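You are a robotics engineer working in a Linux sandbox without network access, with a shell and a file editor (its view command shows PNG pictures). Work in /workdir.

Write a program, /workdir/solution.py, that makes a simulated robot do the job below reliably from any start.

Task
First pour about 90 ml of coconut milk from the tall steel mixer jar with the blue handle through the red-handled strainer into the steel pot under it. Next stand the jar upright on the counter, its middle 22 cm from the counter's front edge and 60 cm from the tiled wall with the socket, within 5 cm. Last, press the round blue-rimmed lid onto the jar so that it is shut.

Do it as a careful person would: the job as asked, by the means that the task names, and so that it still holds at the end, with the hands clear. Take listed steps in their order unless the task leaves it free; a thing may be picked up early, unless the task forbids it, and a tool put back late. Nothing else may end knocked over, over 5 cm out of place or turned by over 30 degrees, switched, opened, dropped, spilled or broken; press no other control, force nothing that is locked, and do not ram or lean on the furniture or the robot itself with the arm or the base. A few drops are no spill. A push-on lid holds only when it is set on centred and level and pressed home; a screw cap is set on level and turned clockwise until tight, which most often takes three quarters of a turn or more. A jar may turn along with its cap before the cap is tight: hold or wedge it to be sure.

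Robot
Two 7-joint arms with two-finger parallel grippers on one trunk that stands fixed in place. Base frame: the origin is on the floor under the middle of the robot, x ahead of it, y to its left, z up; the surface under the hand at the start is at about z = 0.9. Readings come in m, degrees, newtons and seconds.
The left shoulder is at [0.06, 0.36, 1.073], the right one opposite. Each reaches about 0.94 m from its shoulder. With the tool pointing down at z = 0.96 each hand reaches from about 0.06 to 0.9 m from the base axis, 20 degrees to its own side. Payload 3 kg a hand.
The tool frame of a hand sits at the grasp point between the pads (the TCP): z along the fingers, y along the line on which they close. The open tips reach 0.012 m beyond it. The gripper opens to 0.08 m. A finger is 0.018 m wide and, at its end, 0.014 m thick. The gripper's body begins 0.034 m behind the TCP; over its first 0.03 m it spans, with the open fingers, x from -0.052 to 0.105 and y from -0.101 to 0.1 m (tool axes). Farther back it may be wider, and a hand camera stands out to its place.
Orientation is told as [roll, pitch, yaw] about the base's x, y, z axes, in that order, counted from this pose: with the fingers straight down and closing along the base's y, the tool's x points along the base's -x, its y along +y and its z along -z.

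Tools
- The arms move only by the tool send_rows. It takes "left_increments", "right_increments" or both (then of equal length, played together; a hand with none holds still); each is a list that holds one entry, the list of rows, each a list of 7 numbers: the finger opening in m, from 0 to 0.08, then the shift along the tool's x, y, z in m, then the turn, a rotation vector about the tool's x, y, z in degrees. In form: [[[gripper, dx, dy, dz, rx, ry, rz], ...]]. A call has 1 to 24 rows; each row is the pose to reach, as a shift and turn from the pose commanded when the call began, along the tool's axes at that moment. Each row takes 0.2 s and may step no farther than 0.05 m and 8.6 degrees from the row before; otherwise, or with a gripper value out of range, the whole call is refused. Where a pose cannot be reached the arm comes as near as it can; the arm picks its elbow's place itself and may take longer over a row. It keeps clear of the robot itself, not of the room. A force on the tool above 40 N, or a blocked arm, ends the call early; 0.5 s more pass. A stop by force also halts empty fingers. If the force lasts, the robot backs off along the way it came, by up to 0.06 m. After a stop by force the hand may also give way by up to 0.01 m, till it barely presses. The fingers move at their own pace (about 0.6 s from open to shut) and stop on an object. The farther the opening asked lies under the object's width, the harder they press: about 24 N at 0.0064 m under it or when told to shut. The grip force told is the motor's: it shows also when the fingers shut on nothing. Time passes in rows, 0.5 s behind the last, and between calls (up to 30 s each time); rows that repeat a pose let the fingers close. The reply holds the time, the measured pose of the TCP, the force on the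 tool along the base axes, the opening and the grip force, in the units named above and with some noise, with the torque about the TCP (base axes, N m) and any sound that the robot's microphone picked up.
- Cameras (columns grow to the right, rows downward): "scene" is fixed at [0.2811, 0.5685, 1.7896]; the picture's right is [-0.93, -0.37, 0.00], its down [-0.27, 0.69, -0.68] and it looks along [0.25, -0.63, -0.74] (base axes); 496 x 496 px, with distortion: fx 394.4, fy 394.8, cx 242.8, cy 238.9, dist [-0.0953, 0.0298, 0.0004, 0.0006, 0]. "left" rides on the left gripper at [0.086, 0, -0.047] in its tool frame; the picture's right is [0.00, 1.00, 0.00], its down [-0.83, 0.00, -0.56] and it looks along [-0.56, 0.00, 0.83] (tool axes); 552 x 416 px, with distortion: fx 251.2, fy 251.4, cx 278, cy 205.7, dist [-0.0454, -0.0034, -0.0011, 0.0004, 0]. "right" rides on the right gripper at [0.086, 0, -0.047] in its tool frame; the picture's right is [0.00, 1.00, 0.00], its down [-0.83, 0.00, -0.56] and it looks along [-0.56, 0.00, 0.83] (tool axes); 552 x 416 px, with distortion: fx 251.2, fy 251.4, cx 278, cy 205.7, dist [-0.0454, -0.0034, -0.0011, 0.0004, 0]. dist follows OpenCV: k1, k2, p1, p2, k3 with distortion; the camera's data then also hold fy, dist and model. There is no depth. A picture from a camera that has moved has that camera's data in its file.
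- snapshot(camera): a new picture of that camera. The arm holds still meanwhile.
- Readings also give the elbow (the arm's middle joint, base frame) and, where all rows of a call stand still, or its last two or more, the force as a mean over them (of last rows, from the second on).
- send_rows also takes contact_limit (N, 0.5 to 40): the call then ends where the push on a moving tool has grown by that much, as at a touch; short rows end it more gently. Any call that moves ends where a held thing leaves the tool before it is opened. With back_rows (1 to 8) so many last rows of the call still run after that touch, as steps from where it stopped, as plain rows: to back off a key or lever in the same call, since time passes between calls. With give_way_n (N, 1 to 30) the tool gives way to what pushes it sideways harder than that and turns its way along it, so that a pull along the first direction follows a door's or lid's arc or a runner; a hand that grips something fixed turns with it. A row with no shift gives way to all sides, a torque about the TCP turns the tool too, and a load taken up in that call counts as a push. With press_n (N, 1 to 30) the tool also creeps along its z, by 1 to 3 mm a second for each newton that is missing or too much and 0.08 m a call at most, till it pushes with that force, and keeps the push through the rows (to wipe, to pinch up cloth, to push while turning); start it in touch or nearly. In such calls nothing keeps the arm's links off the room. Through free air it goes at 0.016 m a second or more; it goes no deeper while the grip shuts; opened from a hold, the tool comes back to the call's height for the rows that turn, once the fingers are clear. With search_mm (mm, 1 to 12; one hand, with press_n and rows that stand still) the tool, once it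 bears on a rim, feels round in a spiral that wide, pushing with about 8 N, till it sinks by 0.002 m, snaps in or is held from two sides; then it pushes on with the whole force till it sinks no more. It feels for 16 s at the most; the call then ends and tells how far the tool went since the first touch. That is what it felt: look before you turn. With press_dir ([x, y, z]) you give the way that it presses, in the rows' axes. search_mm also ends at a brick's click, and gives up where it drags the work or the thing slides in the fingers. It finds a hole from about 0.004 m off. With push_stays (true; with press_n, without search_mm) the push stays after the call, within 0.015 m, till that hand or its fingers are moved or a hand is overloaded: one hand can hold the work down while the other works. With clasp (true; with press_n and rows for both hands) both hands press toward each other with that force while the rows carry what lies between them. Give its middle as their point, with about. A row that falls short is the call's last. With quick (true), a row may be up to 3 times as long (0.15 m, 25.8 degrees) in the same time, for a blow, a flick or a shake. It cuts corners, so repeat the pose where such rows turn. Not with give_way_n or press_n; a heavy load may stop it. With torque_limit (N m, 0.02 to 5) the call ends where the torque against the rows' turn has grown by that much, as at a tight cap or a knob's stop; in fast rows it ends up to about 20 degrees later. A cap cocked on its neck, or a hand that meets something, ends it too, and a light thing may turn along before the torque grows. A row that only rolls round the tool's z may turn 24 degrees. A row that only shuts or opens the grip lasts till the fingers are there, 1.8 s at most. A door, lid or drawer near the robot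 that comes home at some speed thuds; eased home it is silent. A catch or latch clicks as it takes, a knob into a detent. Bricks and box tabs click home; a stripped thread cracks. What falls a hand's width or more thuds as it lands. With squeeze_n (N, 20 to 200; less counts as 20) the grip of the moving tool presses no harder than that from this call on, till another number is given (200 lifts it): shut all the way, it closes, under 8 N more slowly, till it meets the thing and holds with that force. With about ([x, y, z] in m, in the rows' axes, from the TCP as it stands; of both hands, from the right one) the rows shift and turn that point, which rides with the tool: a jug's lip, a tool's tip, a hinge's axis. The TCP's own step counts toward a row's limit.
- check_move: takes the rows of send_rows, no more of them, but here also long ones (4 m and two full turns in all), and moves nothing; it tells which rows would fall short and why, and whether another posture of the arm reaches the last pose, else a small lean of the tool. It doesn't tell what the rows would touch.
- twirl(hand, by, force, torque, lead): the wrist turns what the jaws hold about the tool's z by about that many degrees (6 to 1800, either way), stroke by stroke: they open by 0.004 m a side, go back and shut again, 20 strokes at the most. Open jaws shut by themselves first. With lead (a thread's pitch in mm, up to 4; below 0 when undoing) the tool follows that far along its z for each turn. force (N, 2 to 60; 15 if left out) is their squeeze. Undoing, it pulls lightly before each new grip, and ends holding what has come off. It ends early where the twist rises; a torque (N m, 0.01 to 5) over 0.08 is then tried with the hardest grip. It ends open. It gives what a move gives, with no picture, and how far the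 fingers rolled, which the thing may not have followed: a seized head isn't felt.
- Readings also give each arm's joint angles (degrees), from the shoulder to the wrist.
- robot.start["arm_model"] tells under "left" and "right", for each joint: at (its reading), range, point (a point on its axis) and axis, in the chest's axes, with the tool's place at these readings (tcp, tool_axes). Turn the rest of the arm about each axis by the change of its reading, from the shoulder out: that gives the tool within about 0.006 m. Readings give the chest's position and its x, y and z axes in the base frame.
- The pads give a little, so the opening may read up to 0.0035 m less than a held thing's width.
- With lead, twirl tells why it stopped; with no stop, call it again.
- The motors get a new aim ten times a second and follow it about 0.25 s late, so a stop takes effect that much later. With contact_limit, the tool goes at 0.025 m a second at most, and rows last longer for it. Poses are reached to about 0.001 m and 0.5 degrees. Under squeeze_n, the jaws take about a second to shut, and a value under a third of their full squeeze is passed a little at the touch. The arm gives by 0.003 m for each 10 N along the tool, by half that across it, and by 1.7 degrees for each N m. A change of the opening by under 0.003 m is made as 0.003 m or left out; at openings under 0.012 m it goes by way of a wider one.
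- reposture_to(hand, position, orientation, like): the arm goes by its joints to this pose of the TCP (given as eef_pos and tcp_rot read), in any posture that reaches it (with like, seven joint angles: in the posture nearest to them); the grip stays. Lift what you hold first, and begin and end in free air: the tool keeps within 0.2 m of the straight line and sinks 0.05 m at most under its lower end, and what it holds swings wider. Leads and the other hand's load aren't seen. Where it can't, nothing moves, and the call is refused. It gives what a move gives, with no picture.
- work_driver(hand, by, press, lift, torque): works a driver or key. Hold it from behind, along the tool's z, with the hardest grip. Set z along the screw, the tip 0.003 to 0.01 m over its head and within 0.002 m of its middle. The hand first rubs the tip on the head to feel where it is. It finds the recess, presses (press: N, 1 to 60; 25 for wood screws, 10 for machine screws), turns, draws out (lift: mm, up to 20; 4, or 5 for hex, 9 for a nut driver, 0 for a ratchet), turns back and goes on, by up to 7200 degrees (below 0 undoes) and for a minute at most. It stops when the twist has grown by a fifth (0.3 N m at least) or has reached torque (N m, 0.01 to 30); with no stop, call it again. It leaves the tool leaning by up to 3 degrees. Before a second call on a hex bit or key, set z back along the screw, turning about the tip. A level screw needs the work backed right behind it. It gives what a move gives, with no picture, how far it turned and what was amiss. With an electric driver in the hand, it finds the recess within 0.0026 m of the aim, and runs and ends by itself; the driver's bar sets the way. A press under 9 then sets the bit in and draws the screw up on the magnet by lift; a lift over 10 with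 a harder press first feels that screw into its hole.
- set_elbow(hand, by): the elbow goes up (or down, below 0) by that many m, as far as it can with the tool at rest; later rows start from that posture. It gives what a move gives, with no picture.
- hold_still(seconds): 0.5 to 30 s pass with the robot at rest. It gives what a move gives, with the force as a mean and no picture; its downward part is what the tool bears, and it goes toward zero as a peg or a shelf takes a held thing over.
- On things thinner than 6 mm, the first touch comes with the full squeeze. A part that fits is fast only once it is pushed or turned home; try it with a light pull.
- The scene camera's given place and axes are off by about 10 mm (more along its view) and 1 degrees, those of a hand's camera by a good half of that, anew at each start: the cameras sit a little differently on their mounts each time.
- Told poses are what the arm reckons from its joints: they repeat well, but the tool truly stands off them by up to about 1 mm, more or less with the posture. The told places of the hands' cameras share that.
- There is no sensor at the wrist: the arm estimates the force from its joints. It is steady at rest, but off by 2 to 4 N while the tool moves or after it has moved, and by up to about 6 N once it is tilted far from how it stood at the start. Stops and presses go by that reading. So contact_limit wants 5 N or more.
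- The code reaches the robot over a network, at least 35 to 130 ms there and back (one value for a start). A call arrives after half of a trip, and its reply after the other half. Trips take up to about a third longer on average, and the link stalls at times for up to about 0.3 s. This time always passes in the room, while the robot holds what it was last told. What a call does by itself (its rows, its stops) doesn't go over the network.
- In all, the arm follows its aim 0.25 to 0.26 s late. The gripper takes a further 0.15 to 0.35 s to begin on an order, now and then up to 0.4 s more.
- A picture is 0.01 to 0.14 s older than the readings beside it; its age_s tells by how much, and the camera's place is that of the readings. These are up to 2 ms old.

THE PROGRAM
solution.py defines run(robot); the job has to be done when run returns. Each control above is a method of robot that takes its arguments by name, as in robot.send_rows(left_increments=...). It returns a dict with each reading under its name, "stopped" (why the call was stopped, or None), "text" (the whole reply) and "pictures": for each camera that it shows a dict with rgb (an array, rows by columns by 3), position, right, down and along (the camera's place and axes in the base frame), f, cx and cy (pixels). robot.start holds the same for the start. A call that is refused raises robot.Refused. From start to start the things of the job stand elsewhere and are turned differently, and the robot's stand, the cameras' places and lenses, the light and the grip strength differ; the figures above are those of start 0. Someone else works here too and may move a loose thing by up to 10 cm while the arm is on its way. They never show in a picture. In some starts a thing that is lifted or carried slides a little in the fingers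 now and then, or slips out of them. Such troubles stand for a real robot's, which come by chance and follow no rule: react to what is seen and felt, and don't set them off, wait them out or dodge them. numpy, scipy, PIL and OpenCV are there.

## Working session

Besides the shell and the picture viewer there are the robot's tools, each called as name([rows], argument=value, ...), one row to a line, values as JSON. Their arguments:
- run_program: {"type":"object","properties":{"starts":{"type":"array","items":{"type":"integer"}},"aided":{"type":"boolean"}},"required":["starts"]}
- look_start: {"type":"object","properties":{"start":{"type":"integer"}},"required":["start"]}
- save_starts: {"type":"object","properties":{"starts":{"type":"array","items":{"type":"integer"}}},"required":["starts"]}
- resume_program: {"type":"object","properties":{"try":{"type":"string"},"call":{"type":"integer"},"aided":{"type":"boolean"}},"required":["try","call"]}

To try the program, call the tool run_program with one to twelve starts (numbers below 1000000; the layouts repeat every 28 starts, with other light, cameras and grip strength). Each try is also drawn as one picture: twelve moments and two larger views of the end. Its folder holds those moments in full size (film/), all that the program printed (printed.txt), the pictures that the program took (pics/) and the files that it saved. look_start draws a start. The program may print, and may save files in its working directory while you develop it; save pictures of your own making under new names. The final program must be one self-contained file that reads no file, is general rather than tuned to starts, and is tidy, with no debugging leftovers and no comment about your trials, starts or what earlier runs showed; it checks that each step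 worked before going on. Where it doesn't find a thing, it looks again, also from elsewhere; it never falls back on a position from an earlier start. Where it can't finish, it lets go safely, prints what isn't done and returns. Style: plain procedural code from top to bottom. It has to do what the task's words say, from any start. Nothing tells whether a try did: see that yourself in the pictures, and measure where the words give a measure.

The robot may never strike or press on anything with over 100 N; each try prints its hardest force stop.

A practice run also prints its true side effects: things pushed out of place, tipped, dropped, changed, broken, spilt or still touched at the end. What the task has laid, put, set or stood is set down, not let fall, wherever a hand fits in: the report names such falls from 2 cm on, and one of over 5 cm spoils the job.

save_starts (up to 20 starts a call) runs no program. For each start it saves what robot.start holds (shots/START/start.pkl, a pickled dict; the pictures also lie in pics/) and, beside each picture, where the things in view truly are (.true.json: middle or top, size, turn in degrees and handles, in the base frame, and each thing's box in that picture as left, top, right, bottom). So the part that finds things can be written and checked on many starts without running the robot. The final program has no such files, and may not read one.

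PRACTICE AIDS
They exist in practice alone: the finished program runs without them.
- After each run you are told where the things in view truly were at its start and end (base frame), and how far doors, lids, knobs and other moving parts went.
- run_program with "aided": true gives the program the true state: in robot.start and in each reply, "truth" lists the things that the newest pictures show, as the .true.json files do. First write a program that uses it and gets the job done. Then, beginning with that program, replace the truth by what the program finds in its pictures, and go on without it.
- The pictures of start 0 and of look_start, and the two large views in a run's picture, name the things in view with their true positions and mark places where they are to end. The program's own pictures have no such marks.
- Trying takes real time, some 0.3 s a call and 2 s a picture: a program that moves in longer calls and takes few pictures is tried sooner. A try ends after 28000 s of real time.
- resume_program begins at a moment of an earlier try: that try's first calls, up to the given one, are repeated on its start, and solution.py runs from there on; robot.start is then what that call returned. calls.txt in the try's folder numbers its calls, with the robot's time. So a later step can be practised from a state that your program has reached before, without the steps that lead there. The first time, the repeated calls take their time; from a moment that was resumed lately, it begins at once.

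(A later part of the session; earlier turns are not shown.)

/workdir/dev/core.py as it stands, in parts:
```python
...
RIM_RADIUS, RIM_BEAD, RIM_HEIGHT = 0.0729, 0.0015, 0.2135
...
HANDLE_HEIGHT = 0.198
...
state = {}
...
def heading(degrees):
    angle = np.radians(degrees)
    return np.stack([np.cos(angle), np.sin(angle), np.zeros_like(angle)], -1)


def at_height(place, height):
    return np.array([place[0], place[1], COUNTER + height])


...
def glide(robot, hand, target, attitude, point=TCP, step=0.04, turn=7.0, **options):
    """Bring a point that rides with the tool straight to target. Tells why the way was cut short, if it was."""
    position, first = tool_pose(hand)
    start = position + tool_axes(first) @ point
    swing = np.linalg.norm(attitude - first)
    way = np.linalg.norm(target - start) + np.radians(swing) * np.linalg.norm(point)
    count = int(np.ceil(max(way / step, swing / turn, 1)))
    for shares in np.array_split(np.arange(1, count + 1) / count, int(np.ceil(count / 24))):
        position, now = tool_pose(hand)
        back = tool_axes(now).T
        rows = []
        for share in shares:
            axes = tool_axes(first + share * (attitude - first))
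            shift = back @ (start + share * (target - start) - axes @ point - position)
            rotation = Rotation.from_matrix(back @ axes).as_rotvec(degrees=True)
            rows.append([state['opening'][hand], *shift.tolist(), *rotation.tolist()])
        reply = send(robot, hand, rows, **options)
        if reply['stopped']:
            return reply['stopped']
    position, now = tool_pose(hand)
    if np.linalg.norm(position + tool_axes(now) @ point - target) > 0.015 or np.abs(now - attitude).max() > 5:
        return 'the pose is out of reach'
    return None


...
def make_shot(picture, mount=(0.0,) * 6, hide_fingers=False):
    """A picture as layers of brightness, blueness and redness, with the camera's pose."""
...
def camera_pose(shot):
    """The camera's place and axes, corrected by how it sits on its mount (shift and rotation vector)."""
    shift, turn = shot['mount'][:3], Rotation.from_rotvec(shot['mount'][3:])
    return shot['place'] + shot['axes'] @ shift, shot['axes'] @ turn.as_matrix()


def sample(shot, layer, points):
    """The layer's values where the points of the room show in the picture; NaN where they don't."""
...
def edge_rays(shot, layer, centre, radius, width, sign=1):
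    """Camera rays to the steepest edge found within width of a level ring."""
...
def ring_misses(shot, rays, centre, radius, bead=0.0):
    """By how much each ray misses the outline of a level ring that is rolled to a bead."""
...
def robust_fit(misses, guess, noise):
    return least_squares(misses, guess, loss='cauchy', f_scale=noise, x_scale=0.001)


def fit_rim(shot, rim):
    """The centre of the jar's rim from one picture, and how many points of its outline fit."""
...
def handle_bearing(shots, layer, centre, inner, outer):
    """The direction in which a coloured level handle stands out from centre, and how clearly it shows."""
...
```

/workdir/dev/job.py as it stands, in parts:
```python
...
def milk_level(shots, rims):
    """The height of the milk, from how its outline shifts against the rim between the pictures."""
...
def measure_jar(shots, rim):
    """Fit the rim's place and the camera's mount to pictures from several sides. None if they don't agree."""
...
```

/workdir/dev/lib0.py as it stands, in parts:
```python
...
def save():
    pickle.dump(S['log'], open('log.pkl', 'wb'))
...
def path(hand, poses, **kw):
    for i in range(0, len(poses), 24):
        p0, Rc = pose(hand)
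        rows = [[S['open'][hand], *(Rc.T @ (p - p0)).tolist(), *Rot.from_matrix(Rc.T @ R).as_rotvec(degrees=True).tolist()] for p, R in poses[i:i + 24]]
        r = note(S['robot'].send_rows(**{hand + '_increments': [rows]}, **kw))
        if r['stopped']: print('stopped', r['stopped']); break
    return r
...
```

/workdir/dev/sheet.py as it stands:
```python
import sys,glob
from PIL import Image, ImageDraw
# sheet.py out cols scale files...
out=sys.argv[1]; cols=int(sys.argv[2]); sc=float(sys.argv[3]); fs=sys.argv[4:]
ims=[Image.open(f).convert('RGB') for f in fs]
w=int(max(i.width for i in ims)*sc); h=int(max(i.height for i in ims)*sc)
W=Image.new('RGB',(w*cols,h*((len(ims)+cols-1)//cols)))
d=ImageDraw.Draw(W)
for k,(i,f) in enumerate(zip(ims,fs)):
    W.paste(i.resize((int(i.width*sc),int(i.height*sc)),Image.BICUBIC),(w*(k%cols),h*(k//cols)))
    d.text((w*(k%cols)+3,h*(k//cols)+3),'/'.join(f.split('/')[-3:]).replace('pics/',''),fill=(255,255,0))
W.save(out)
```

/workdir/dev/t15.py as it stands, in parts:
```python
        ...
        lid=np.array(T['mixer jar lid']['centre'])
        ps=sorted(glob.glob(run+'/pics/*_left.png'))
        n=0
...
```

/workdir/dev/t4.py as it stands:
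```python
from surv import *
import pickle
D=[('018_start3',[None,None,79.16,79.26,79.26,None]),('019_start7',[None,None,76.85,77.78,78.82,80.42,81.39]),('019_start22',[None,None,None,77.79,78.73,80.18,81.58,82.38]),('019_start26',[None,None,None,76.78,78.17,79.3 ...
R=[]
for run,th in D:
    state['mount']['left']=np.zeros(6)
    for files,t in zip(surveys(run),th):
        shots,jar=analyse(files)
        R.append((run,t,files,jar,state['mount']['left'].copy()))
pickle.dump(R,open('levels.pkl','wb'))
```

```bash
cd /workdir; sed -n 30,75p runs/023_start107/calls.txt | cut -c1-220; grep -h "left the tool" runs/*/log.txt | cut -c1-220 | head -40; grep -l "left the tool" runs/*/log.txt
```

```text
30 38.1 s hold_still
31 38.1 s snapshot
32 40.7 s send_rows
33 41.8 s hold_still
34 41.8 s snapshot
35 44.1 s send_rows
36 45.1 s hold_still
37 45.1 s snapshot
38 46.8 s send_rows
39 47.6 s send_rows
40 52.5 s send_rows
41 53.5 s hold_still
42 53.6 s snapshot
43 54.8 s send_rows
44 57.3 s send_rows
45 58.3 s hold_still
46 58.4 s snapshot
47 60.4 s send_rows
48 62.3 s send_rows
49 62.3 s snapshot
50 63.6 s send_rows
51 65.6 s send_rows
52 66.5 s send_rows
53 70.8 s send_rows
54 71.9 s hold_still
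55 71.9 s snapshot
56 74.0 s send_rows
57 75.0 s hold_still
58 75.0 s snapshot
59 76.8 s send_rows
60 77.9 s hold_still
61 78.1 s snapshot
62 80.4 s send_rows
63 81.5 s hold_still
64 81.5 s snapshot
65 85.2 s send_rows
66 86.2 s hold_still
67 86.2 s snapshot
68 89.5 s send_rows
69 90.5 s hold_still
70 90.6 s snapshot
71 93.1 s send_rows
72 93.8 s send_rows
73 send ('stopped in row 7 (left hand): the held thing left the tool; the commanded pose is now the measured one', None, [0.407, -0.0733, 1.1135], 0.0098, [])
75 send ('stopped in row 6 (left hand): the held thing left the tool; the commanded pose is now the measured one', None, [0.4161, -0.0454, 1.2409], 0.0, [])
311 send ('stopped in row 8 (left hand): the held thing left the tool; the commanded pose is now the measured one', 'thud', [0.5471, 0.0387, 1.2523], 0.0469, [])
64 send ('stopped in row 4 (left hand): the held thing left the tool; the commanded pose is now the measured one', None, [0.4104, -0.0589, 1.1752], 0.047, [])
138 send ('stopped in row 4 (left hand): the held thing left the tool; the commanded pose is now the measured one', None, [0.4969, -0.0383, 1.1777], 0.0469, [])
runs/019_start2/log.txt
runs/020_start13/log.txt
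runs/023_start107/log.txt
runs/023_start112/log.txt
```

```bash
cd /workdir; python dev/brief.py 023; grep -n "measure_jar\|pour\|tilt_to" runs/023_start119/log.txt | cut -c1-220; ls runs/023_start119/pics | head -80 | tr '\n' ' '; ls dev
```

```text
023_start11 L [58.0, 49.1] exp 49.6 [('T', '81.64', '81.48')] q [(30.1, -34.4, -20.3)] z | -0@0 presses 2 finds 5 end 212 
023_start102 L [58.8, 48.4] exp 50.4 [('T', '81.13', '81.57')] q [(29.1, -30.1, -21.9)] z | -2@0 4@28 14@-3 presses 2 finds 5 end 210 
023_start107 L [59.1] exp 50.8 [] q [] z | -1@0 presses 0 finds 3 end 90 64 send ('stopped in row 4 (left hand): the held thing left the tool; the commanded pose i 90 find RAISED Trouble('the jar is nowhere to be seen') Not done: pouring the milk, standing the jar at its place, shutting the jar (the jar is nowhere to be seen).
023_start108 L [58.1, 50.6] exp 49.7 [('T', '81.58', '81.65')] q [(30.9, -24.8, -23.0)] z | -2@0 presses 2 finds 5 end 210 
023_start111 L [57.2, 43.6] exp 48.7 [('T', '82.25', '82.47')] q [(33.7, -31.2, -23.1)] z | -0@0 presses 2 finds 5 end 218 
023_start112 L [59.1, 59.6, 59.2, 59.3, 59.5, 51.7] exp 50.7 [('T', '80.91', '81.08')] q [(37.2, -32.4, -26.2)] z | -2@0 5@24 | 1@0 | 12@1 | -1@0 10@-4 | -1@0 4@66 10@68 presses 2 finds 13 end 458 73 pour False 138 send ('stopped in row 4 (left hand): the held thing left the tool; the commanded pose  
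023_start113 L [57.8, 57.6, 47.1] exp 49.4 [('T', '81.75', '81.55')] q [(45.8, -46.1, -28.2)] z | 0@0 | -2@0 4@26 6@76 10@-1 presses 2 finds 7 end 279 
023_start115 L [59.4, 59.1, 59.3, 59.4, 50.0] exp 51.0 [('T', '80.74', '80.75')] q [(-0.7, -77.4, -3.3)] z | 24@-0 | 0@-0 | -2@0 | -1@-0 4@29 8@-4 presses 2 finds 11 end 400 189 pour False 
023_start118 L [59.0, 51.0] exp 50.7 [('T', '80.96', '80.87')] q [(23.6, -22.1, -20.5)] z | -1@0 1@77 presses 2 finds 5 end 222 
023_start119 L [58.0, 56.8, 47.0] exp 49.6 [('T', '81.65', '81.86')] q [(20.8, -8.5, -23.5)] z | -1@-0 | -2@0 presses 2 finds 7 end 280 
023_start120 L [59.8, 50.6] exp 51.4 [('T', '80.48', '80.61')] q [(16.9, -17.0, -18.3)] z | -2@1 presses 2 finds 5 end 212 
023_start124 L [57.8, 57.6, 57.7, 46.9] exp 49.4 [('T', '81.78', '81.90')] q [(34.3, -38.6, -22.9)] z | -2@0 | 18@0 | -2@0 presses 5 finds 9 end 353 
3:32 measure_jar ({'rim': [0.41127, 0.01896, 1.1135], 'bearing': 199.86531, 'level': 0.05799}, [-2.9, 2.4, -0.1, -41.7, -1.1, 10.8])
17:98 measure_jar ({'rim': [0.41216, 0.02032, 1.1135], 'bearing': 250.11035, 'level': 0.05678}, [-1.7, 5.6, 1.3, -16.6, -7.7, -3.1])
40:180 tilt_to (True, 'goal 81.65 got 81.86', {'side': 1, 'bearing': -109.89, 'upright': -0.013, 'lean': 0.457, 'stripe': [0.019, -0.002]}, [20.8, 30.0, -10.0, 92.0, -8.5, -23.5, -77.6], 'elbow', [0.2791, 0.2919, 1.3059]
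45:192 pour True
52:227 measure_jar ({'rim': [0.42686, -0.10858, 1.1135], 'bearing': 39.50526, 'level': 0.04704}, [-2.0, 5.7, 1.3, -15.7, -7.3, -3.5])
000_left.json 000_left.png 000_right.json 000_right.png 000_scene.json 000_scene.png 004_right.json 004_right.png 008_right.json 008_right.png 013_left.json 013_left.png 016_left.json 016_left.png 021_left.json 021_left.png 024_left.json 024_left.png 028_left.json 028_left.png 032_left.json 032_left.png 038_left.json 038_left.png 041_left.json 041_left.png 045_left.json 045_left.png 051_left.json 051_left.png 056_left.json 056_left.png 060_left.json 060_left.png 062_left.json 062_left.png 064_left.json 064_left.png 067_left.json 067_left.png 070_left.json 070_left.png 076_left.json 076_left.png 081_left.json 081_left.png 084_left.json 084_left.png 088_left.json 088_left.png 091_left.json 091_left.png 096_left.json 096_left.png 100_left.json 100_left.png 107_left.json 107_left.png 112_left.json 112_left.png 115_left.json 115_left.png 118_left.json 118_left.png 121_left.json 121_left.png 122_scene.json 122_scene.png 124_left.json 124_left.png 126_left.json 126_left.png 128_left.json 128_left.png 131_left.json 131_left.png 133_left.json 133_left.png 134_scene.json 134_scene.png brief.py
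cal.py
cam.py
core.py
data.py
debug.py
e1.py
e10.py
e11.py
e12.py
e2.py
e3.py
e4.py
e5.py
e6.py
e7.py
e8.py
e9.py
job.py
job2.py
kin.py
lev.py
levels.pkl
lib0.py
old
plot.py
reach.py
scenes0.png
scenes1.png
scenes2.png
sheet.py
surv.py
t1.py
t10.py
t11.py
t12.py
t13.py
t14.py
t15.py
t2.py
t3.py
t4.py
t5.py
t6.py
t7.py
t8.py
t9.py
truth.py
vis.py
x1.py
z0.png
z1.png
```

```bash
cd /workdir; cat dev/data.py | head -60; cat dev/lev.py | head -60; for f in runs/02[0-3]_*/log.txt; do echo $f; grep measure_jar $f | sed 's/.*level.: //' | cut -c1-70; done
```

```text
import pickle, numpy as np, core, json, glob
from PIL import Image
core.state.update(mount={'left': np.zeros(6), 'right': np.zeros(6), 'scene': np.zeros(6)})
def log(run):
    out={}; tr={}
    for t,r in pickle.load(open(f'/workdir/runs/{run}/log.pkl','rb')):
        c,p=list(r['pictures'].items())[0]
        s=core.make_shot(c,p,c!='scene'); s['truth']={x['name']:x for x in r.get('truth',[])}; s['r']=r
        for k,v in s['truth'].items(): tr.setdefault(k,v)
        while t in out: t+="'"
        out[t]=s
    return out,tr
def shot(path,open_=True):
    d=json.load(open(path.replace('.png','.json'))); d['rgb']=np.array(Image.open(path).convert('RGB'))
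    return core.make_shot(d,core.state['mount'][path.split('_')[-1][:-4]],open_)
def axis(t):
    d=core.heading(np.array(t['yaw'])); return (np.array(t['centre'])-0.025*d)[:2]
from t4 import *
def rim_refine(sh,c):
    rays=edge_rays(sh,'grey',c,RIM_R+RIM_BEAD,0.0025)
    fit=least_squares(lambda v: ring_misses(sh,rays,c+v,RIM_R,RIM_BEAD),np.zeros(3),loss='cauchy',f_scale=0.0002,x_scale=0.001)
    return fit.x
def level(shots,c,z0=0.955,r0=0.058,verbose=True,sign=-1,blur=0.0006):
    offs=[rim_refine(sh,c) for sh in shots]
    v=np.array([z0,r0,0,0])
    for width in (0.005,0.003,0.002):
        views=[(sh,edge_rays(sh,'grey',np.r_[c[:2],v[0]]+o,v[1],width,sign,blur),o) for sh,o in zip(shots,offs)]
        def f(v): return np.concatenate([ring_misses(sh,ry,np.r_[c[:2],v[0]]+o+sh['axes']@[v[2],v[3],0],v[1]) for sh,ry,o in views])
        fit=least_squares(f,v,loss='cauchy',f_scale=0.0003,x_scale=0.001); v=fit.x
    if verbose: print('     level',1000*(v[0]-0.9),'r',1000*v[1],1000*v[2:],'res %.2f'%(1000*np.median(abs(fit.fun))))
    return v,fit.fun
if __name__=='__main__':
  ims=[]
  for n,s in enumerate((3,19,14,12)):
    L,T=log(f'012_start{s}'); J=np.r_[axis(T['mixer jar']),RIM_Z]
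    shots=[L[t] for t in L if t.startswith('jar')]
    c,res=calib(shots,J)
    for idx in ((0,1),(6,7),(0,1,2,3),(6,7,8,9),(0,1,2,3,6,7,8,9)):
        v,res=level([shots[i] for i in idx],c)
    ims.append(panel([1000*res],yr=(-1.5,1.5),h=170))
    row=[]
    for sh in [shots[i] for i in (0,1,9)]:
        P=np.r_[c[:2],v[0]]+rim_refine(sh,c)+np.arange(0.05,0.066,0.0001)[:,None,None]*heading(np.arange(0,360,0.72))[None]
        o=np.nan_to_num(sample(sh,'grey',P)); o=np.log(o+5); o=o-o.mean(0); o=(128+o*500).clip(0,255)
        row.append(np.dstack([o]*3).astype(np.uint8))
    ims.append(np.hstack(row))
  out(ims)
runs/020_start10/log.txt
0.05904}, [2.5, 0.7, -11.6, 8.4, -5.8, 3.3])
0.05787}, [2.3, 0.5, -11.6, 8.3, -4.7, 2.2])
0.05554}, [1.8, 1.1, -11.8, 9.1, -3.2, 2.8])
0.05505}, [1.9, 1.1, -12.0, 10.2, -4.4, 2.2])
runs/020_start13/log.txt
0.05792}, [-3.1, -0.5, 1.3, 7.1, 2.5, 4.6])
0.05619}, [-3.1, 0.2, 1.3, 10.8, 2.8, 4.8])
0.05408}, [-3.1, -0.1, 1.2, 8.7, 1.8, 6.3])
runs/020_start16/log.txt
0.05984}, [-1.4, -3.2, -4.3, 3.8, -2.5, -6.2])
0.05883}, [-1.6, -3.3, -4.3, 3.2, -1.4, -5.7])
0.05595}, [-1.6, -3.4, -4.3, 2.3, -1.6, -3.7])
0.05491}, [-1.6, -3.5, -4.3, 2.0, -1.6, -6.2])
runs/020_start19/log.txt
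0.05828}, [5.1, -2.0, -3.5, -4.2, 6.6, -7.0])
0.05716}, [5.1, -1.4, -3.0, -0.3, 6.9, -8.9])
0.05418}, [5.0, -1.8, -3.9, -2.9, 6.0, -10.5])
0.0541}, [5.1, -1.8, -3.8, -3.3, 6.6, -10.8])
runs/020_start2/log.txt
0.05863}, [1.4, 5.8, -3.4, -8.3, -3.3, 2.4])
0.05877}, [1.7, 5.9, -3.3, -6.4, -3.6, 1.7])
0.0566}, [1.9, 6.0, -3.3, -5.2, -3.8, 2.2])
372 measure_jar (None, [1.9, 6.0, -3.3, -5.2, -3.8, 2.2])
407 measure_jar (None, [1.9, 6.0, -3.3, -5.2, -3.8, 2.2])
445 measure_jar (None, [1.9, 6.0, -3.3, -5.2, -3.8, 2.2])
481 measure_jar (None, [1.9, 6.0, -3.3, -5.2, -3.8, 2.2])
runs/020_start21/log.txt
0.05953}, [4.8, -9.6, 1.0, -4.2, 2.2, 3.4])
0.05717}, [4.7, -9.8, 1.0, -7.5, 2.1, 2.8])
0.05715}, [5.0, -10.4, 1.4, -8.7, 0.7, 3.1])
0.05465}, [4.9, -9.7, 1.4, -6.2, 1.7, 4.5])
0.05506}, [5.0, -10.1, 1.4, -7.4, 1.5, 2.8])
0.05472}, [5.2, -10.2, 1.5, -7.3, 0.2, 2.7])
0.05473}, [4.9, -9.8, 1.4, -6.3, 1.4, 2.2])
runs/020_start4/log.txt
0.05949}, [4.1, -1.0, 5.1, -13.3, -8.9, 8.3])
0.05926}, [4.2, -1.4, 5.2, -13.8, -9.1, 10.1])
0.05904}, [4.4, -1.0, 5.1, -11.8, -9.9, 7.4])
0.05612}, [4.2, -1.0, 5.1, -12.4, -9.2, 7.7])
0.05502}, [4.0, -1.1, 5.4, -13.6, -8.3, 9.4])
runs/020_start9/log.txt
0.05916}, [0.0, 3.5, 3.9, 0.2, 3.4, 2.1])
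0.05886}, [0.4, 3.5, 3.8, 0.1, 1.8, 1.2])
0.0563}, [0.2, 3.5, 3.8, 0.6, 3.4, -0.6])
0.05546}, [0.4, 3.7, 3.9, 1.9, 2.9, 1.4])
0.05396}, [0.3, 3.9, 3.9, 2.6, 3.0, 0.7])
runs/021_start2/log.txt
runs/022_start11/log.txt
0.05754}, [-3.1, -1.9, -4.6, 22.7, 3.2, -8.0])
0.04724}, [-2.8, -2.6, -4.5, 20.1, 1.9, -7.8])
runs/022_start13/log.txt
0.05799}, [-2.9, -0.4, 1.3, 8.6, 0.5, 5.6])
0.04889}, [-3.2, -0.5, 1.2, 7.8, 2.8, 5.7])
runs/022_start15/log.txt
0.05841}, [4.9, 3.9, -0.7, -6.1, 1.8, 6.7])
0.05852}, [4.7, 4.1, -0.7, -7.0, 2.1, 8.0])
0.04901}, [4.6, 4.2, -0.7, -5.7, 1.7, 8.6])
runs/022_start17/log.txt
0.05982}, [-2.8, -3.2, -2.0, -7.8, 0.7, 0.7])
0.05224}, [-2.4, -2.3, -2.0, -2.3, -0.9, 0.7])
runs/022_start2/log.txt
0.05864}, [1.6, 6.0, -3.4, -7.2, -3.7, 4.4])
0.05125}, [1.7, 6.1, -3.2, -4.8, -4.4, 2.6])
runs/022_start21/log.txt
0.05973}, [4.9, -10.0, 1.2, -7.7, 2.3, 2.1])
0.05248}, [4.9, -9.7, 1.0, -6.5, 1.0, 4.4])
runs/022_start25/log.txt
0.05855}, [1.2, -7.6, -11.9, 13.7, 1.6, 16.4])
0.04902}, [1.0, -7.4, -11.9, 15.0, 2.1, 18.8])
runs/022_start5/log.txt
0.06031}, [2.8, -5.4, 5.8, -0.4, -5.2, -2.7])
0.06018}, [2.8, -5.2, 5.7, -1.2, -4.6, -2.8])
0.05335}, [3.0, -4.9, 5.6, -0.5, -6.0, -4.0])
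runs/023_start102/log.txt
0.05878}, [3.0, 2.8, 3.3, 7.0, 1.7, 0.8])
0.04842}, [3.2, 2.9, 3.1, 8.0, -0.3, 0.9])
runs/023_start107/log.txt
0.05914}, [-0.2, -3.4, -5.8, -7.7, 5.5, -4.6])
runs/023_start108/log.txt
0.0581}, [-0.5, -3.0, 9.4, -5.0, 9.4, 11.0])
0.05059}, [-0.6, -2.9, 9.3, -4.4, 10.4, 12.0])
runs/023_start11/log.txt
0.058}, [-3.1, -2.4, -4.4, 19.9, 3.8, -5.6])
0.04907}, [-3.1, -1.7, -4.5, 23.6, 3.0, -8.2])
runs/023_start111/log.txt
0.05715}, [-0.8, -2.0, -2.1, 6.0, -0.7, 3.7])
0.04362}, [-1.0, -1.7, -2.3, 6.6, -0.3, 4.1])
runs/023_start112/log.txt
0.05912}, [3.8, 1.1, 5.5, -3.0, -1.9, -5.1])
0.05955}, [3.8, 1.2, 5.6, -0.5, -0.9, -5.1])
0.05919}, [3.7, 1.4, 5.6, 0.3, -1.0, -5.0])
0.05929}, [3.9, 1.1, 5.5, -1.2, -1.4, -7.2])
0.05948}, [4.1, 1.2, 5.7, -1.4, -2.0, -7.3])
0.05173}, [3.7, 1.6, 5.8, 0.6, -0.7, -7.8])
runs/023_start113/log.txt
0.05785}, [1.9, 0.0, 3.8, 0.6, 2.4, -5.8])
0.05758}, [2.1, 0.4, 3.8, 1.2, 2.1, -6.7])
0.0471}, [2.2, 0.3, 3.9, 1.4, 1.9, -5.6])
runs/023_start115/log.txt
0.05939}, [-1.8, 3.4, 0.1, -6.1, 2.4, -2.5])
0.0591}, [-1.8, 3.3, 0.1, -6.6, 2.8, -4.4])
0.05932}, [-2.0, 3.7, 0.0, -5.9, 3.7, -2.6])
0.05937}, [-1.9, 3.6, -0.2, -6.4, 2.6, -3.5])
0.04997}, [-1.9, 3.4, 0.1, -7.0, 3.2, -4.9])
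runs/023_start118/log.txt
0.05904}, [-6.9, -1.9, 4.7, 2.0, -3.4, -9.1])
0.05102}, [-6.6, -2.2, 4.6, 1.2, -5.0, -10.1])
runs/023_start119/log.txt
0.05799}, [-2.9, 2.4, -0.1, -41.7, -1.1, 10.8])
0.05678}, [-1.7, 5.6, 1.3, -16.6, -7.7, -3.1])
0.04704}, [-2.0, 5.7, 1.3, -15.7, -7.3, -3.5])
runs/023_start120/log.txt
0.05979}, [-1.5, 2.9, -2.9, -0.7, 3.3, -7.6])
0.05059}, [-1.2, 2.8, -2.8, 0.1, 2.5, -7.4])
runs/023_start124/log.txt
0.05781}, [-1.4, -2.9, -3.3, -0.1, 4.5, -5.1])
0.05756}, [-1.9, -2.4, -3.6, -0.0, 6.6, -4.5])
0.05772}, [-1.4, -3.2, -3.1, -1.8, 4.2, -4.3])
0.04694}, [-1.7, -2.2, -3.9, 1.9, 5.8, -4.4])
```

```bash
cd /workdir; python dev/sheet.py /tmp/a.png 2 1.0 runs/023_start119/pics/0{21,24,28,32}_left.png
```

```text
(no output)
```

View /tmp/a.png

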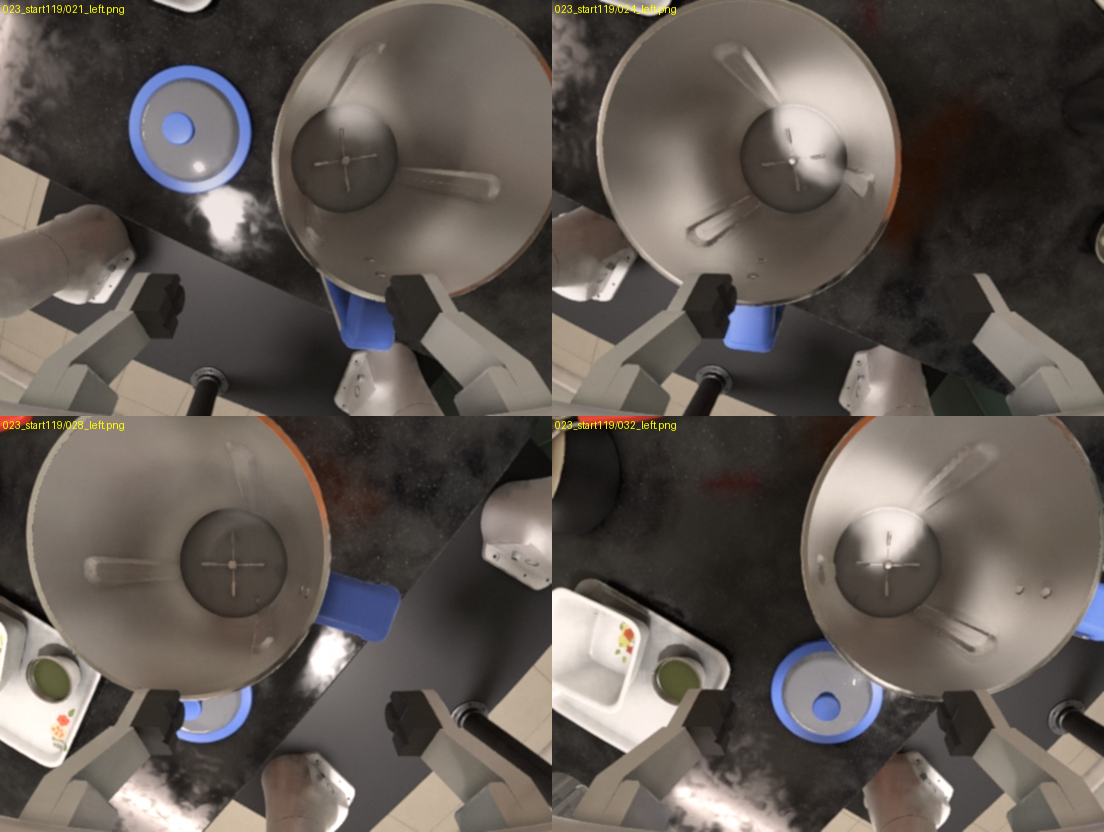

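```bash
cd /workdir; cat dev/core.py dev/job.py dev/job2.py > /tmp/sol.py; cat > dev/m1.py <<'EOF'
import sys, json, re, glob, numpy as np
sys.path.insert(0,'/tmp')
import sol
from sol import *
from PIL import Image
def load(path):
    d=json.load(open(path.replace('.png','.json'))); d['rgb']=np.array(Image.open(path).convert('RGB'))
    return d
def sets(run):
    """groups of four measuring pictures"""
    files=sorted(glob.glob(run+'/pics/*_left.png')); out=[]; cur=[]
    for f in files:
        d=json.load(open(f.replace('.png','.json')))
        if abs(d['position'][2]-1.235)<0.004 and d['along'][2]<-0.9: cur.append(f)
        else:
            if len(cur)==4: out.append(cur)
            cur=[]
    if len(cur)==4: out.append(cur)
    return out
def guess(pics):
    p=np.mean([x['position'] for x in pics],0); return np.array([p[0],p[1],1.1135])
if __name__=='__main__':
    run='runs/023_start119'
    S=sets(run); print(S)
    pics=[load(f) for f in S[0]]
    for hint in ([0.412,0.02],[0.41,0.018],[0.414,0.024],[0.408,0.014]):
        state['mount']={'left':np.zeros(6)}
        rim=np.r_[hint,1.1135]
        for k in range(3):
            j=measure_jar([make_shot(p,state['mount']['left'],True) for p in pics],rim)
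            print(hint,k,j and (np.round(j['rim'],4),round(j['level']*1000,2)),np.round(1000*state['mount']['left'],1))
            if j: rim=j['rim']
EOF
head -3 runs/023_start119/log.txt; python dev/m1.py
```

```text
10 park_by_wall [[0.3841, -0.7008, 0.9], [0.0065, -1.0, 0.0]]
16 find ('jar', [0.406, 0.03, 1.1135])
32 measure_jar ({'rim': [0.41127, 0.01896, 1.1135], 'bearing': 199.86531, 'level': 0.05799}, [-2.9, 2.4, -0.1, -41.7, -1.1, 10.8])
[['runs/023_start119/pics/021_left.png', 'runs/023_start119/pics/024_left.png', 'runs/023_start119/pics/028_left.png', 'runs/023_start119/pics/032_left.png'], ['runs/023_start119/pics/081_left.png', 'runs/023_start119/pics/084_left.png', 'runs/023_start119/pics/088_left.png', 'runs/023_start119/pics/091_left.png'], ['runs/023_start119/pics/189_left.png', 'runs/023_start119/pics/192_left.png', 'runs/023_start119/pics/195_left.png', 'runs/023_start119/pics/198_left.png']]
[0.412, 0.02] 0 (array([0.4113, 0.019 , 1.1135]), np.float64(57.99)) [ -2.9   2.4  -0.1 -41.7  -1.1  10.8]
[0.412, 0.02] 1 (array([0.4113, 0.019 , 1.1135]), np.float64(57.99)) [ -2.9   2.4  -0.1 -41.7  -1.1  10.8]
[0.412, 0.02] 2 (array([0.4113, 0.019 , 1.1135]), np.float64(57.99)) [ -2.9   2.4  -0.1 -41.7  -1.1  10.8]
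[0.41, 0.018] 0 (array([0.4113, 0.019 , 1.1135]), np.float64(57.99)) [ -2.9   2.4  -0.1 -41.7  -1.1  10.8]
[0.41, 0.018] 1 (array([0.4113, 0.019 , 1.1135]), np.float64(57.99)) [ -2.9   2.4  -0.1 -41.7  -1.1  10.8]
[0.41, 0.018] 2 (array([0.4113, 0.019 , 1.1135]), np.float64(57.99)) [ -2.9   2.4  -0.1 -41.7  -1.1  10.8]
[0.414, 0.024] 0 (array([0.4113, 0.019 , 1.1135]), np.float64(57.99)) [ -2.9   2.4  -0.1 -41.7  -1.1  10.8]
[0.414, 0.024] 1 (array([0.4113, 0.019 , 1.1135]), np.float64(57.99)) [ -2.9   2.4  -0.1 -41.7  -1.1  10.8]
[0.414, 0.024] 2 (array([0.4113, 0.019 , 1.1135]), np.float64(57.99)) [ -2.9   2.4  -0.1 -41.7  -1.1  10.8]
[0.408, 0.014] 0 (array([0.4113, 0.019 , 1.1135]), np.float64(57.99)) [ -2.9   2.4  -0.1 -41.7  -1.1  10.8]
[0.408, 0.014] 1 (array([0.4113, 0.019 , 1.1135]), np.float64(57.99)) [ -2.9   2.4  -0.1 -41.7  -1.1  10.8]
[0.408, 0.014] 2 (array([0.4113, 0.019 , 1.1135]), np.float64(57.99)) [ -2.9   2.4  -0.1 -41.7  -1.1  10.8]
```

```bash
cd /workdir; cat > dev/m2.py <<'EOF'
from m1 import *
import os; os.chdir('/workdir')
run='runs/023_start119'
S=sets(run)
m=np.array([-1.7,5.6,1.3,-16.6,-7.7,-3.1])/1000
for s,h in zip(S,([0.412,0.02],[0.412,0.02],[0.427,-0.1086])):
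  for f in s:
    p=load(f); sh=make_shot(p,m,True)
    r,n=fit_rim(sh,np.r_[h,1.1135]); r,n=fit_rim(sh,r)
    print(f[-12:],np.round(1000*r,1),n,'age',p.get('age_s'),np.round(p['position'],3), handle_bearing([sh],'blue',at_height(r,HANDLE_HEIGHT),0.09,0.115))
EOF
cd dev; python m2.py; cd ..; sed -n 1,16p runs/023_start119/log.txt | cut -c1-200; sed -n 10,28p runs/023_start119/calls.txt; ls runs/023_start119; cat shots/7/pics/000_scene.true.json | python -c "
import json,sys
d=json.load(sys.stdin)
for t in (d if isinstance(d,list) else d.get('things',d)):
    if 'jar' in str(t.get('name')): print(t)"
```

```text
021_left.png [ 411.7   19.  1113.4] 87 age 0.024 [0.39  0.084 1.235] (np.float64(104.68882787533347), np.float32(0.28945577))
024_left.png [ 411.8   19.  1113.5] 127 age 0.034 [ 0.44  -0.015  1.234] (np.float64(207.8477750122658), np.float32(0.44421673))
028_left.png [ 411.3   19.2 1113.6] 101 age 0.04 [ 0.368 -0.011  1.235] (np.float64(200.53141241058535), np.float32(0.48477268))
032_left.png [ 412.4   17.6 1112. ] 84 age 0.045 [0.457 0.055 1.234] (np.float64(96.37979253035859), np.float32(0.376951))
081_left.png [ 412.2   20.1 1113.5] 122 age 0.03 [0.399 0.074 1.234] (np.float64(96.25412026976267), np.float32(0.37091014))
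084_left.png [ 412.2   20.5 1113.5] 108 age 0.039 [ 0.448 -0.025  1.234] (np.float64(251.63068333373909), np.float32(0.4785655))
088_left.png [ 412.    20.3 1113.5] 102 age 0.045 [ 0.375 -0.021  1.234] (np.float64(249.06538151092926), np.float32(0.50247616))
091_left.png [ 412.3   20.4 1113.5] 89 age 0.021 [0.465 0.045 1.235] (np.float64(253.2936854497034), np.float32(0.40956035))
189_left.png [ 426.8 -108.9 1113.5] 105 age 0.043 [ 0.419 -0.052  1.234] (np.float64(51.96014686022057), np.float32(0.14387919))
192_left.png [ 426.4 -106.  1111. ] 96 age 0.042 [ 0.453 -0.157  1.235] (np.float64(114.74279265543986), np.float32(0.26161894))
195_left.png [ 426.5 -108.7 1113.5] 129 age 0.015 [ 0.382 -0.142  1.234] (np.float64(39.9985769713748), np.float32(0.4434747))
198_left.png [ 426.7 -108.6 1113.5] 108 age 0.014 [ 0.479 -0.091  1.234] (np.float64(39.29625604074075), np.float32(0.47663808))
10 park_by_wall [[0.3841, -0.7008, 0.9], [0.0065, -1.0, 0.0]]
16 find ('jar', [0.406, 0.03, 1.1135])
32 measure_jar ({'rim': [0.41127, 0.01896, 1.1135], 'bearing': 199.86531, 'level': 0.05799}, [-2.9, 2.4, -0.1, -41.7, -1.1, 10.8])
42 find_goal [0.4324, -0.1005, 0.9]
49 find ('pot with the strainer', [0.824, 0.16, 1.0])
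56 fit_rim ([-0.7, 0.6, 4.5], 78)
61 read_stripe (-0.91, [17.0, -2.5], 0.08, [-69.9, -0.1, 0.0])
65 read_stripe (-0.66, [20.3, -1.0], 0.0574, [-70.2, 0.1, -0.2])
65 take_jar {'side': -1, 'bearing': -160.1347, 'upright': -0.9091, 'lean': 0.2502, 'stripe': [0.0203, -0.001]}
67 read_stripe (-0.58, [20.3, -1.0], 0.0574, [-70.0, -0.1, 0.3])
70 read_stripe (-0.81, [20.4, -1.0], 0.0574, [-20.4, -0.7, 0.4])
72 read_stripe (-0.8, [20.4, -1.0], 0.0574, [-19.6, 0.6, 0.3])
76 send ("stopped in row 11 (left hand): the force on the tool changed by as much as was asked; the commanded pose now lies on the row's line, as far along as the tool got", None, [0.3801, -0.0665, 1.
76 read_stripe (-0.78, [20.4, -1.0], 0.0574, [-20.0, 0.1, 0.4])
76 lower_jar None
82 find ('jar', [0.414, 0.02, 1.1135])
10 12.8 s hold_still
11 12.9 s snapshot
12 15.3 s send_rows
13 16.4 s hold_still
14 16.5 s snapshot
15 20.5 s send_rows
16 21.8 s send_rows
17 22.9 s hold_still
18 23.0 s snapshot
19 24.3 s send_rows
20 25.4 s hold_still
21 25.5 s snapshot
22 28.6 s send_rows
23 29.7 s hold_still
24 29.8 s snapshot
25 31.2 s send_rows
26 32.3 s hold_still
27 32.4 s snapshot
28 36.6 s send_rows
calls.txt
film
film.png
log.txt
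pics
printed.txt
solution.py
{'name': 'mixer jar', 'centre': [0.388, 0.01, 1.008], 'size': [0.194, 0.14, 0.215], 'yaw': -160.0, 'tilt': 0, 'foot_top_z': [0.9, 1.115], 'handles': [[0.306, -0.02, 1.039]], 'box': [247, 217, 305, 291]}
{'name': 'mixer jar lid', 'centre': [0.36, 0.2, 0.925], 'size': [0.156, 0.156, 0.05], 'yaw': -90.0, 'tilt': 0, 'foot_top_z': [0.9, 0.95], 'box': [191, 236, 237, 286]}
```

```bash
cd /workdir; cat > dev/m3.py <<'EOF'
from m1 import *
import os; os.chdir('/workdir')
import matplotlib; matplotlib.use('Agg')
EOF
python -c "import matplotlib" 2>&1 | tail -1; cat dev/plot.py; cat > dev/m3.py <<'EOF'
from m1 import *
import os; os.chdir('/workdir')
run='runs/023_start119'
S=sets(run)
rows=[]
for m,rim in ((np.array([-1.7,5.6,1.3,-16.6,-7.7,-3.1])/1000,np.array([0.4116,0.019,1.1135])),(np.array([-2.9,2.4,-0.1,-41.7,-1.1,10.8])/1000,np.array([0.41127,0.01896,1.1135]))):
  for f in S[0]:
    sh=make_shot(load(f),m,True)
    radii=np.arange(0.068,0.082,0.0001); ang=np.arange(0,360,0.36)
    o=np.nan_to_num(sample(sh,'light',rim+radii[:,None,None]*heading(ang)[None]),nan=3)
    im=np.dstack([((o-4)*100).clip(0,255)]*3).astype(np.uint8).copy()
    rays=edge_rays(sh,'light',rim,RIM_RADIUS+RIM_BEAD,0.003)
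    pl,ax=camera_pose(sh); w=rays@ax.T; P=pl+w*((rim[2]-pl[2])/w[:,2:])
    d=P-rim; r=np.hypot(d[:,0],d[:,1]); a=np.degrees(np.arctan2(d[:,1],d[:,0]))%360
    ms=ring_misses(sh,rays,rim,RIM_RADIUS,RIM_BEAD)
    for rr,aa,mm in zip(r,a,ms):
        cv2.circle(im,(int(aa/0.36),int((rr-0.068)/0.0001)),2,(255,0,0),-1)
        cv2.circle(im,(int(aa/0.36),int((rr-mm-0.068)/0.0001)),1,(0,255,0),-1)
    rows.append(im); rows.append(np.zeros((4,im.shape[1],3),np.uint8))
    print(f[-12:],len(ms),np.sum(abs(ms)<0.001),np.sum(abs(ms)<0.0003),np.sum(np.log1p((ms/0.0005)**2)).round(1))
Image.fromarray(np.vstack(rows)).save('/tmp/a.png')
EOF
cd dev; python m3.py
```

```text
ModuleNotFoundError: No module named 'matplotlib'
import numpy as np, cv2
COL=[(200,0,0),(0,130,0),(0,0,220),(200,120,0),(150,0,150),(0,150,150),(0,0,0),(120,120,120)]
def panel(series,xr=None,yr=None,w=1500,h=260,title='',line=False):
    im=np.full((h,w,3),255,np.uint8)
    series=[(np.arange(len(s)),s) if not isinstance(s,tuple) else s for s in series]
    xr=xr or (min(np.min(s[0]) for s in series),max(np.max(s[0]) for s in series))
    yr=yr or (min(np.nanmin(s[1]) for s in series),max(np.nanmax(s[1]) for s in series))
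    X=lambda x:(45+(np.asarray(x)-xr[0])/(xr[1]-xr[0])*(w-55)).astype(int); Y=lambda y:(h-18-(np.nan_to_num(np.asarray(y))-yr[0])/(yr[1]-yr[0])*(h-28)).clip(-5,h+5).astype(int)
    for v in np.linspace(*yr,7): cv2.line(im,(45,int(Y(v))),(w,int(Y(v))),(220,220,220)); cv2.putText(im,'%.3g'%v,(0,int(Y(v))+4),0,0.38,(0,0,0))
    for v in np.linspace(*xr,11): cv2.line(im,(int(X(v)),0),(int(X(v)),h-18),(220,220,220)); cv2.putText(im,'%.4g'%v,(int(X(v))-14,h-4),0,0.38,(0,0,0))
    for k,(x,y) in enumerate(series):
        P=np.c_[X(x),Y(y)]
        if line: cv2.polylines(im,[P.astype(np.int32)],False,COL[k%8],1,cv2.LINE_AA)
        for p in P: cv2.circle(im,tuple(map(int,p)),1 if len(P)>60 else 2,COL[k%8],-1)
    cv2.putText(im,title,(60,14),0,0.5,(0,0,0))
    return im
def out(ims,name='z0.png',cols=1):
    from PIL import Image
    Image.fromarray(np.vstack([np.hstack(ims[i:i+cols]) for i in range(0,len(ims),cols)])).save('/workdir/dev/'+name)
021_left.png 93 89 81 25.1
024_left.png 135 130 114 36.2
028_left.png 110 99 80 49.7
032_left.png 96 70 59 92.6
021_left.png 96 93 66 37.3
024_left.png 136 117 85 103.8
028_left.png 112 101 55 69.1
032_left.png 99 90 49 55.6
```

View /tmp/a.png

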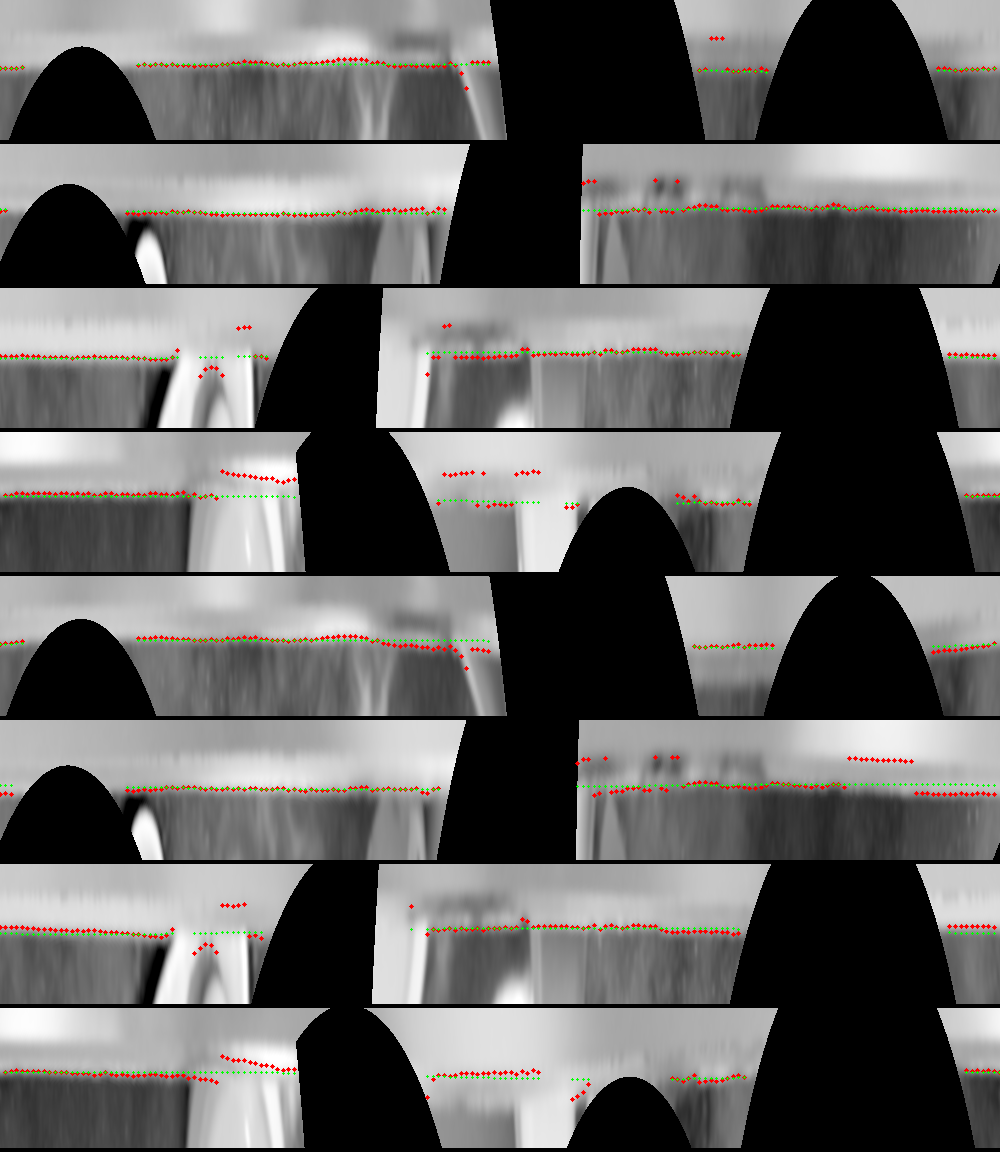

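```bash
cd /workdir; nproc; cat > dev/m4.py <<'EOF'
from m1 import *
import os, pickle; os.chdir('/workdir')
from multiprocessing import Pool
def fit(shots, rim, mount, stages, prior):
    def misses(values, edges):
        return [ring_misses(dict(shot, mount=values[2:]), rays, at_height(values, RIM_HEIGHT), RIM_RADIUS, RIM_BEAD) for shot, rays in zip(shots, edges)]
    values=np.r_[rim[:2],mount]
    for width,noise in stages:
        edges=[edge_rays(shot,'light',rim,RIM_RADIUS+RIM_BEAD,width) for shot in shots]
        values=robust_fit(lambda g: np.concatenate([*misses(g,edges), prior(g[2:],noise)]),values,noise).x
        rim,shots=at_height(values,RIM_HEIGHT),[dict(shot,mount=values[2:]) for shot in shots]
    ms=misses(values,edges)
    good=sum(np.sum(np.abs(m)<0.0003) for m in ms)
    return values,good,min(np.sum(np.abs(m)<0.001) for m in ms),milk_level(shots,[fit_rim(s,rim)[0] for s in shots])
W=(0.024,0.016,0.008,0.004,0.003)
V={'now':([(w,w/6) for w in W],lambda m,n:0.05*m),
   'scaled':([(w,w/6) for w in W],lambda m,n:np.tile(n*m*30,10)),
   'tight':([(w,w/12) for w in W],lambda m,n:np.tile(n*m*30,10)),
   'tight2':([(w,w/12) for w in W+(0.002,)],lambda m,n:np.tile(n*m*20,10)),
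   'tightnp':([(w,w/12) for w in W],lambda m,n:0.05*m)}
def one(a):
    run,k,s=a
    pics=[load(f) for f in s]; shots=[make_shot(p,np.zeros(6),True) for p in pics]
    eye=np.array([p['position'] for p in pics]); g=eye.mean(0)
    al=np.mean([np.array(p['down'])*-1 for p in pics],0); al[2]=0
    rim=np.r_[(g+0.01*al)[:2],1.1135]
    out={}
    for n,(st,pr) in V.items():
        try: out[n]=fit(shots,rim,np.zeros(6),st,pr)
        except Exception as e: out[n]=None
    return run,k,out
if __name__=='__main__':
    jobs=[(r,k,s) for r in sorted(glob.glob('runs/01[6-9]_*')+glob.glob('runs/02*')) for k,s in enumerate(sets(r))]
    print(len(jobs))
    with Pool() as p: res=p.map(one,jobs)
    pickle.dump(res,open('/tmp/m4.pkl','wb'))
EOF
cd dev; time OMP_NUM_THREADS=1 python m4.py; cat > m5.py <<'EOF'
import pickle, numpy as np, collections
res=pickle.load(open('/tmp/m4.pkl','rb'))
by=collections.defaultdict(list)
for run,k,out in res: by[run.split('start')[1]].append((run,k,out))
names=list(res[0][2])
err={n:[] for n in names}
for st,L in by.items():
    ok=[o[n][0][2:] for _,_,o in L for n in names if o[n] and o[n][2]>=45]
    if len(L)<2 or not ok: continue
    med=np.median(ok,0)
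    for run,k,o in L:
        if not any(o[n] and o[n][2]>=45 for n in names): continue
        e=[1000*np.abs(o[n][0][2:]-med)[3:].max() if o[n] else 99 for n in names]
        for n,x in zip(names,e): err[n].append(x)
        if max(e)>5: print(run[5:],k,np.round(e,1),[int(o[n][1]) if o[n] else 0 for n in names],[round(1000*float(o[n][3]),1) if o[n] else 0 for n in names])
for n in names: print(n,len(err[n]),np.percentile(err[n],[50,90,97,100]).round(1))
EOF
python m5.py
```

```text
2
133
023_start119 0 [25.1 23.1  0.5 28.7 28.4] [260, 259, 339, 272, 258] [58.0, 57.9, 57.0, 58.0, 58.0]
now 126 [ 1.2  2.3  3.5 25.1]
scaled 126 [ 1.2  2.3  3.2 23.1]
tight 126 [1.2 2.3 3.2 3.8]
tight2 126 [ 1.1  2.4  3.3 28.7]
tightnp 126 [ 1.2  2.4  3.3 28.4]
real	0m56.152s
user	1m45.912s
sys	0m0.746s
```

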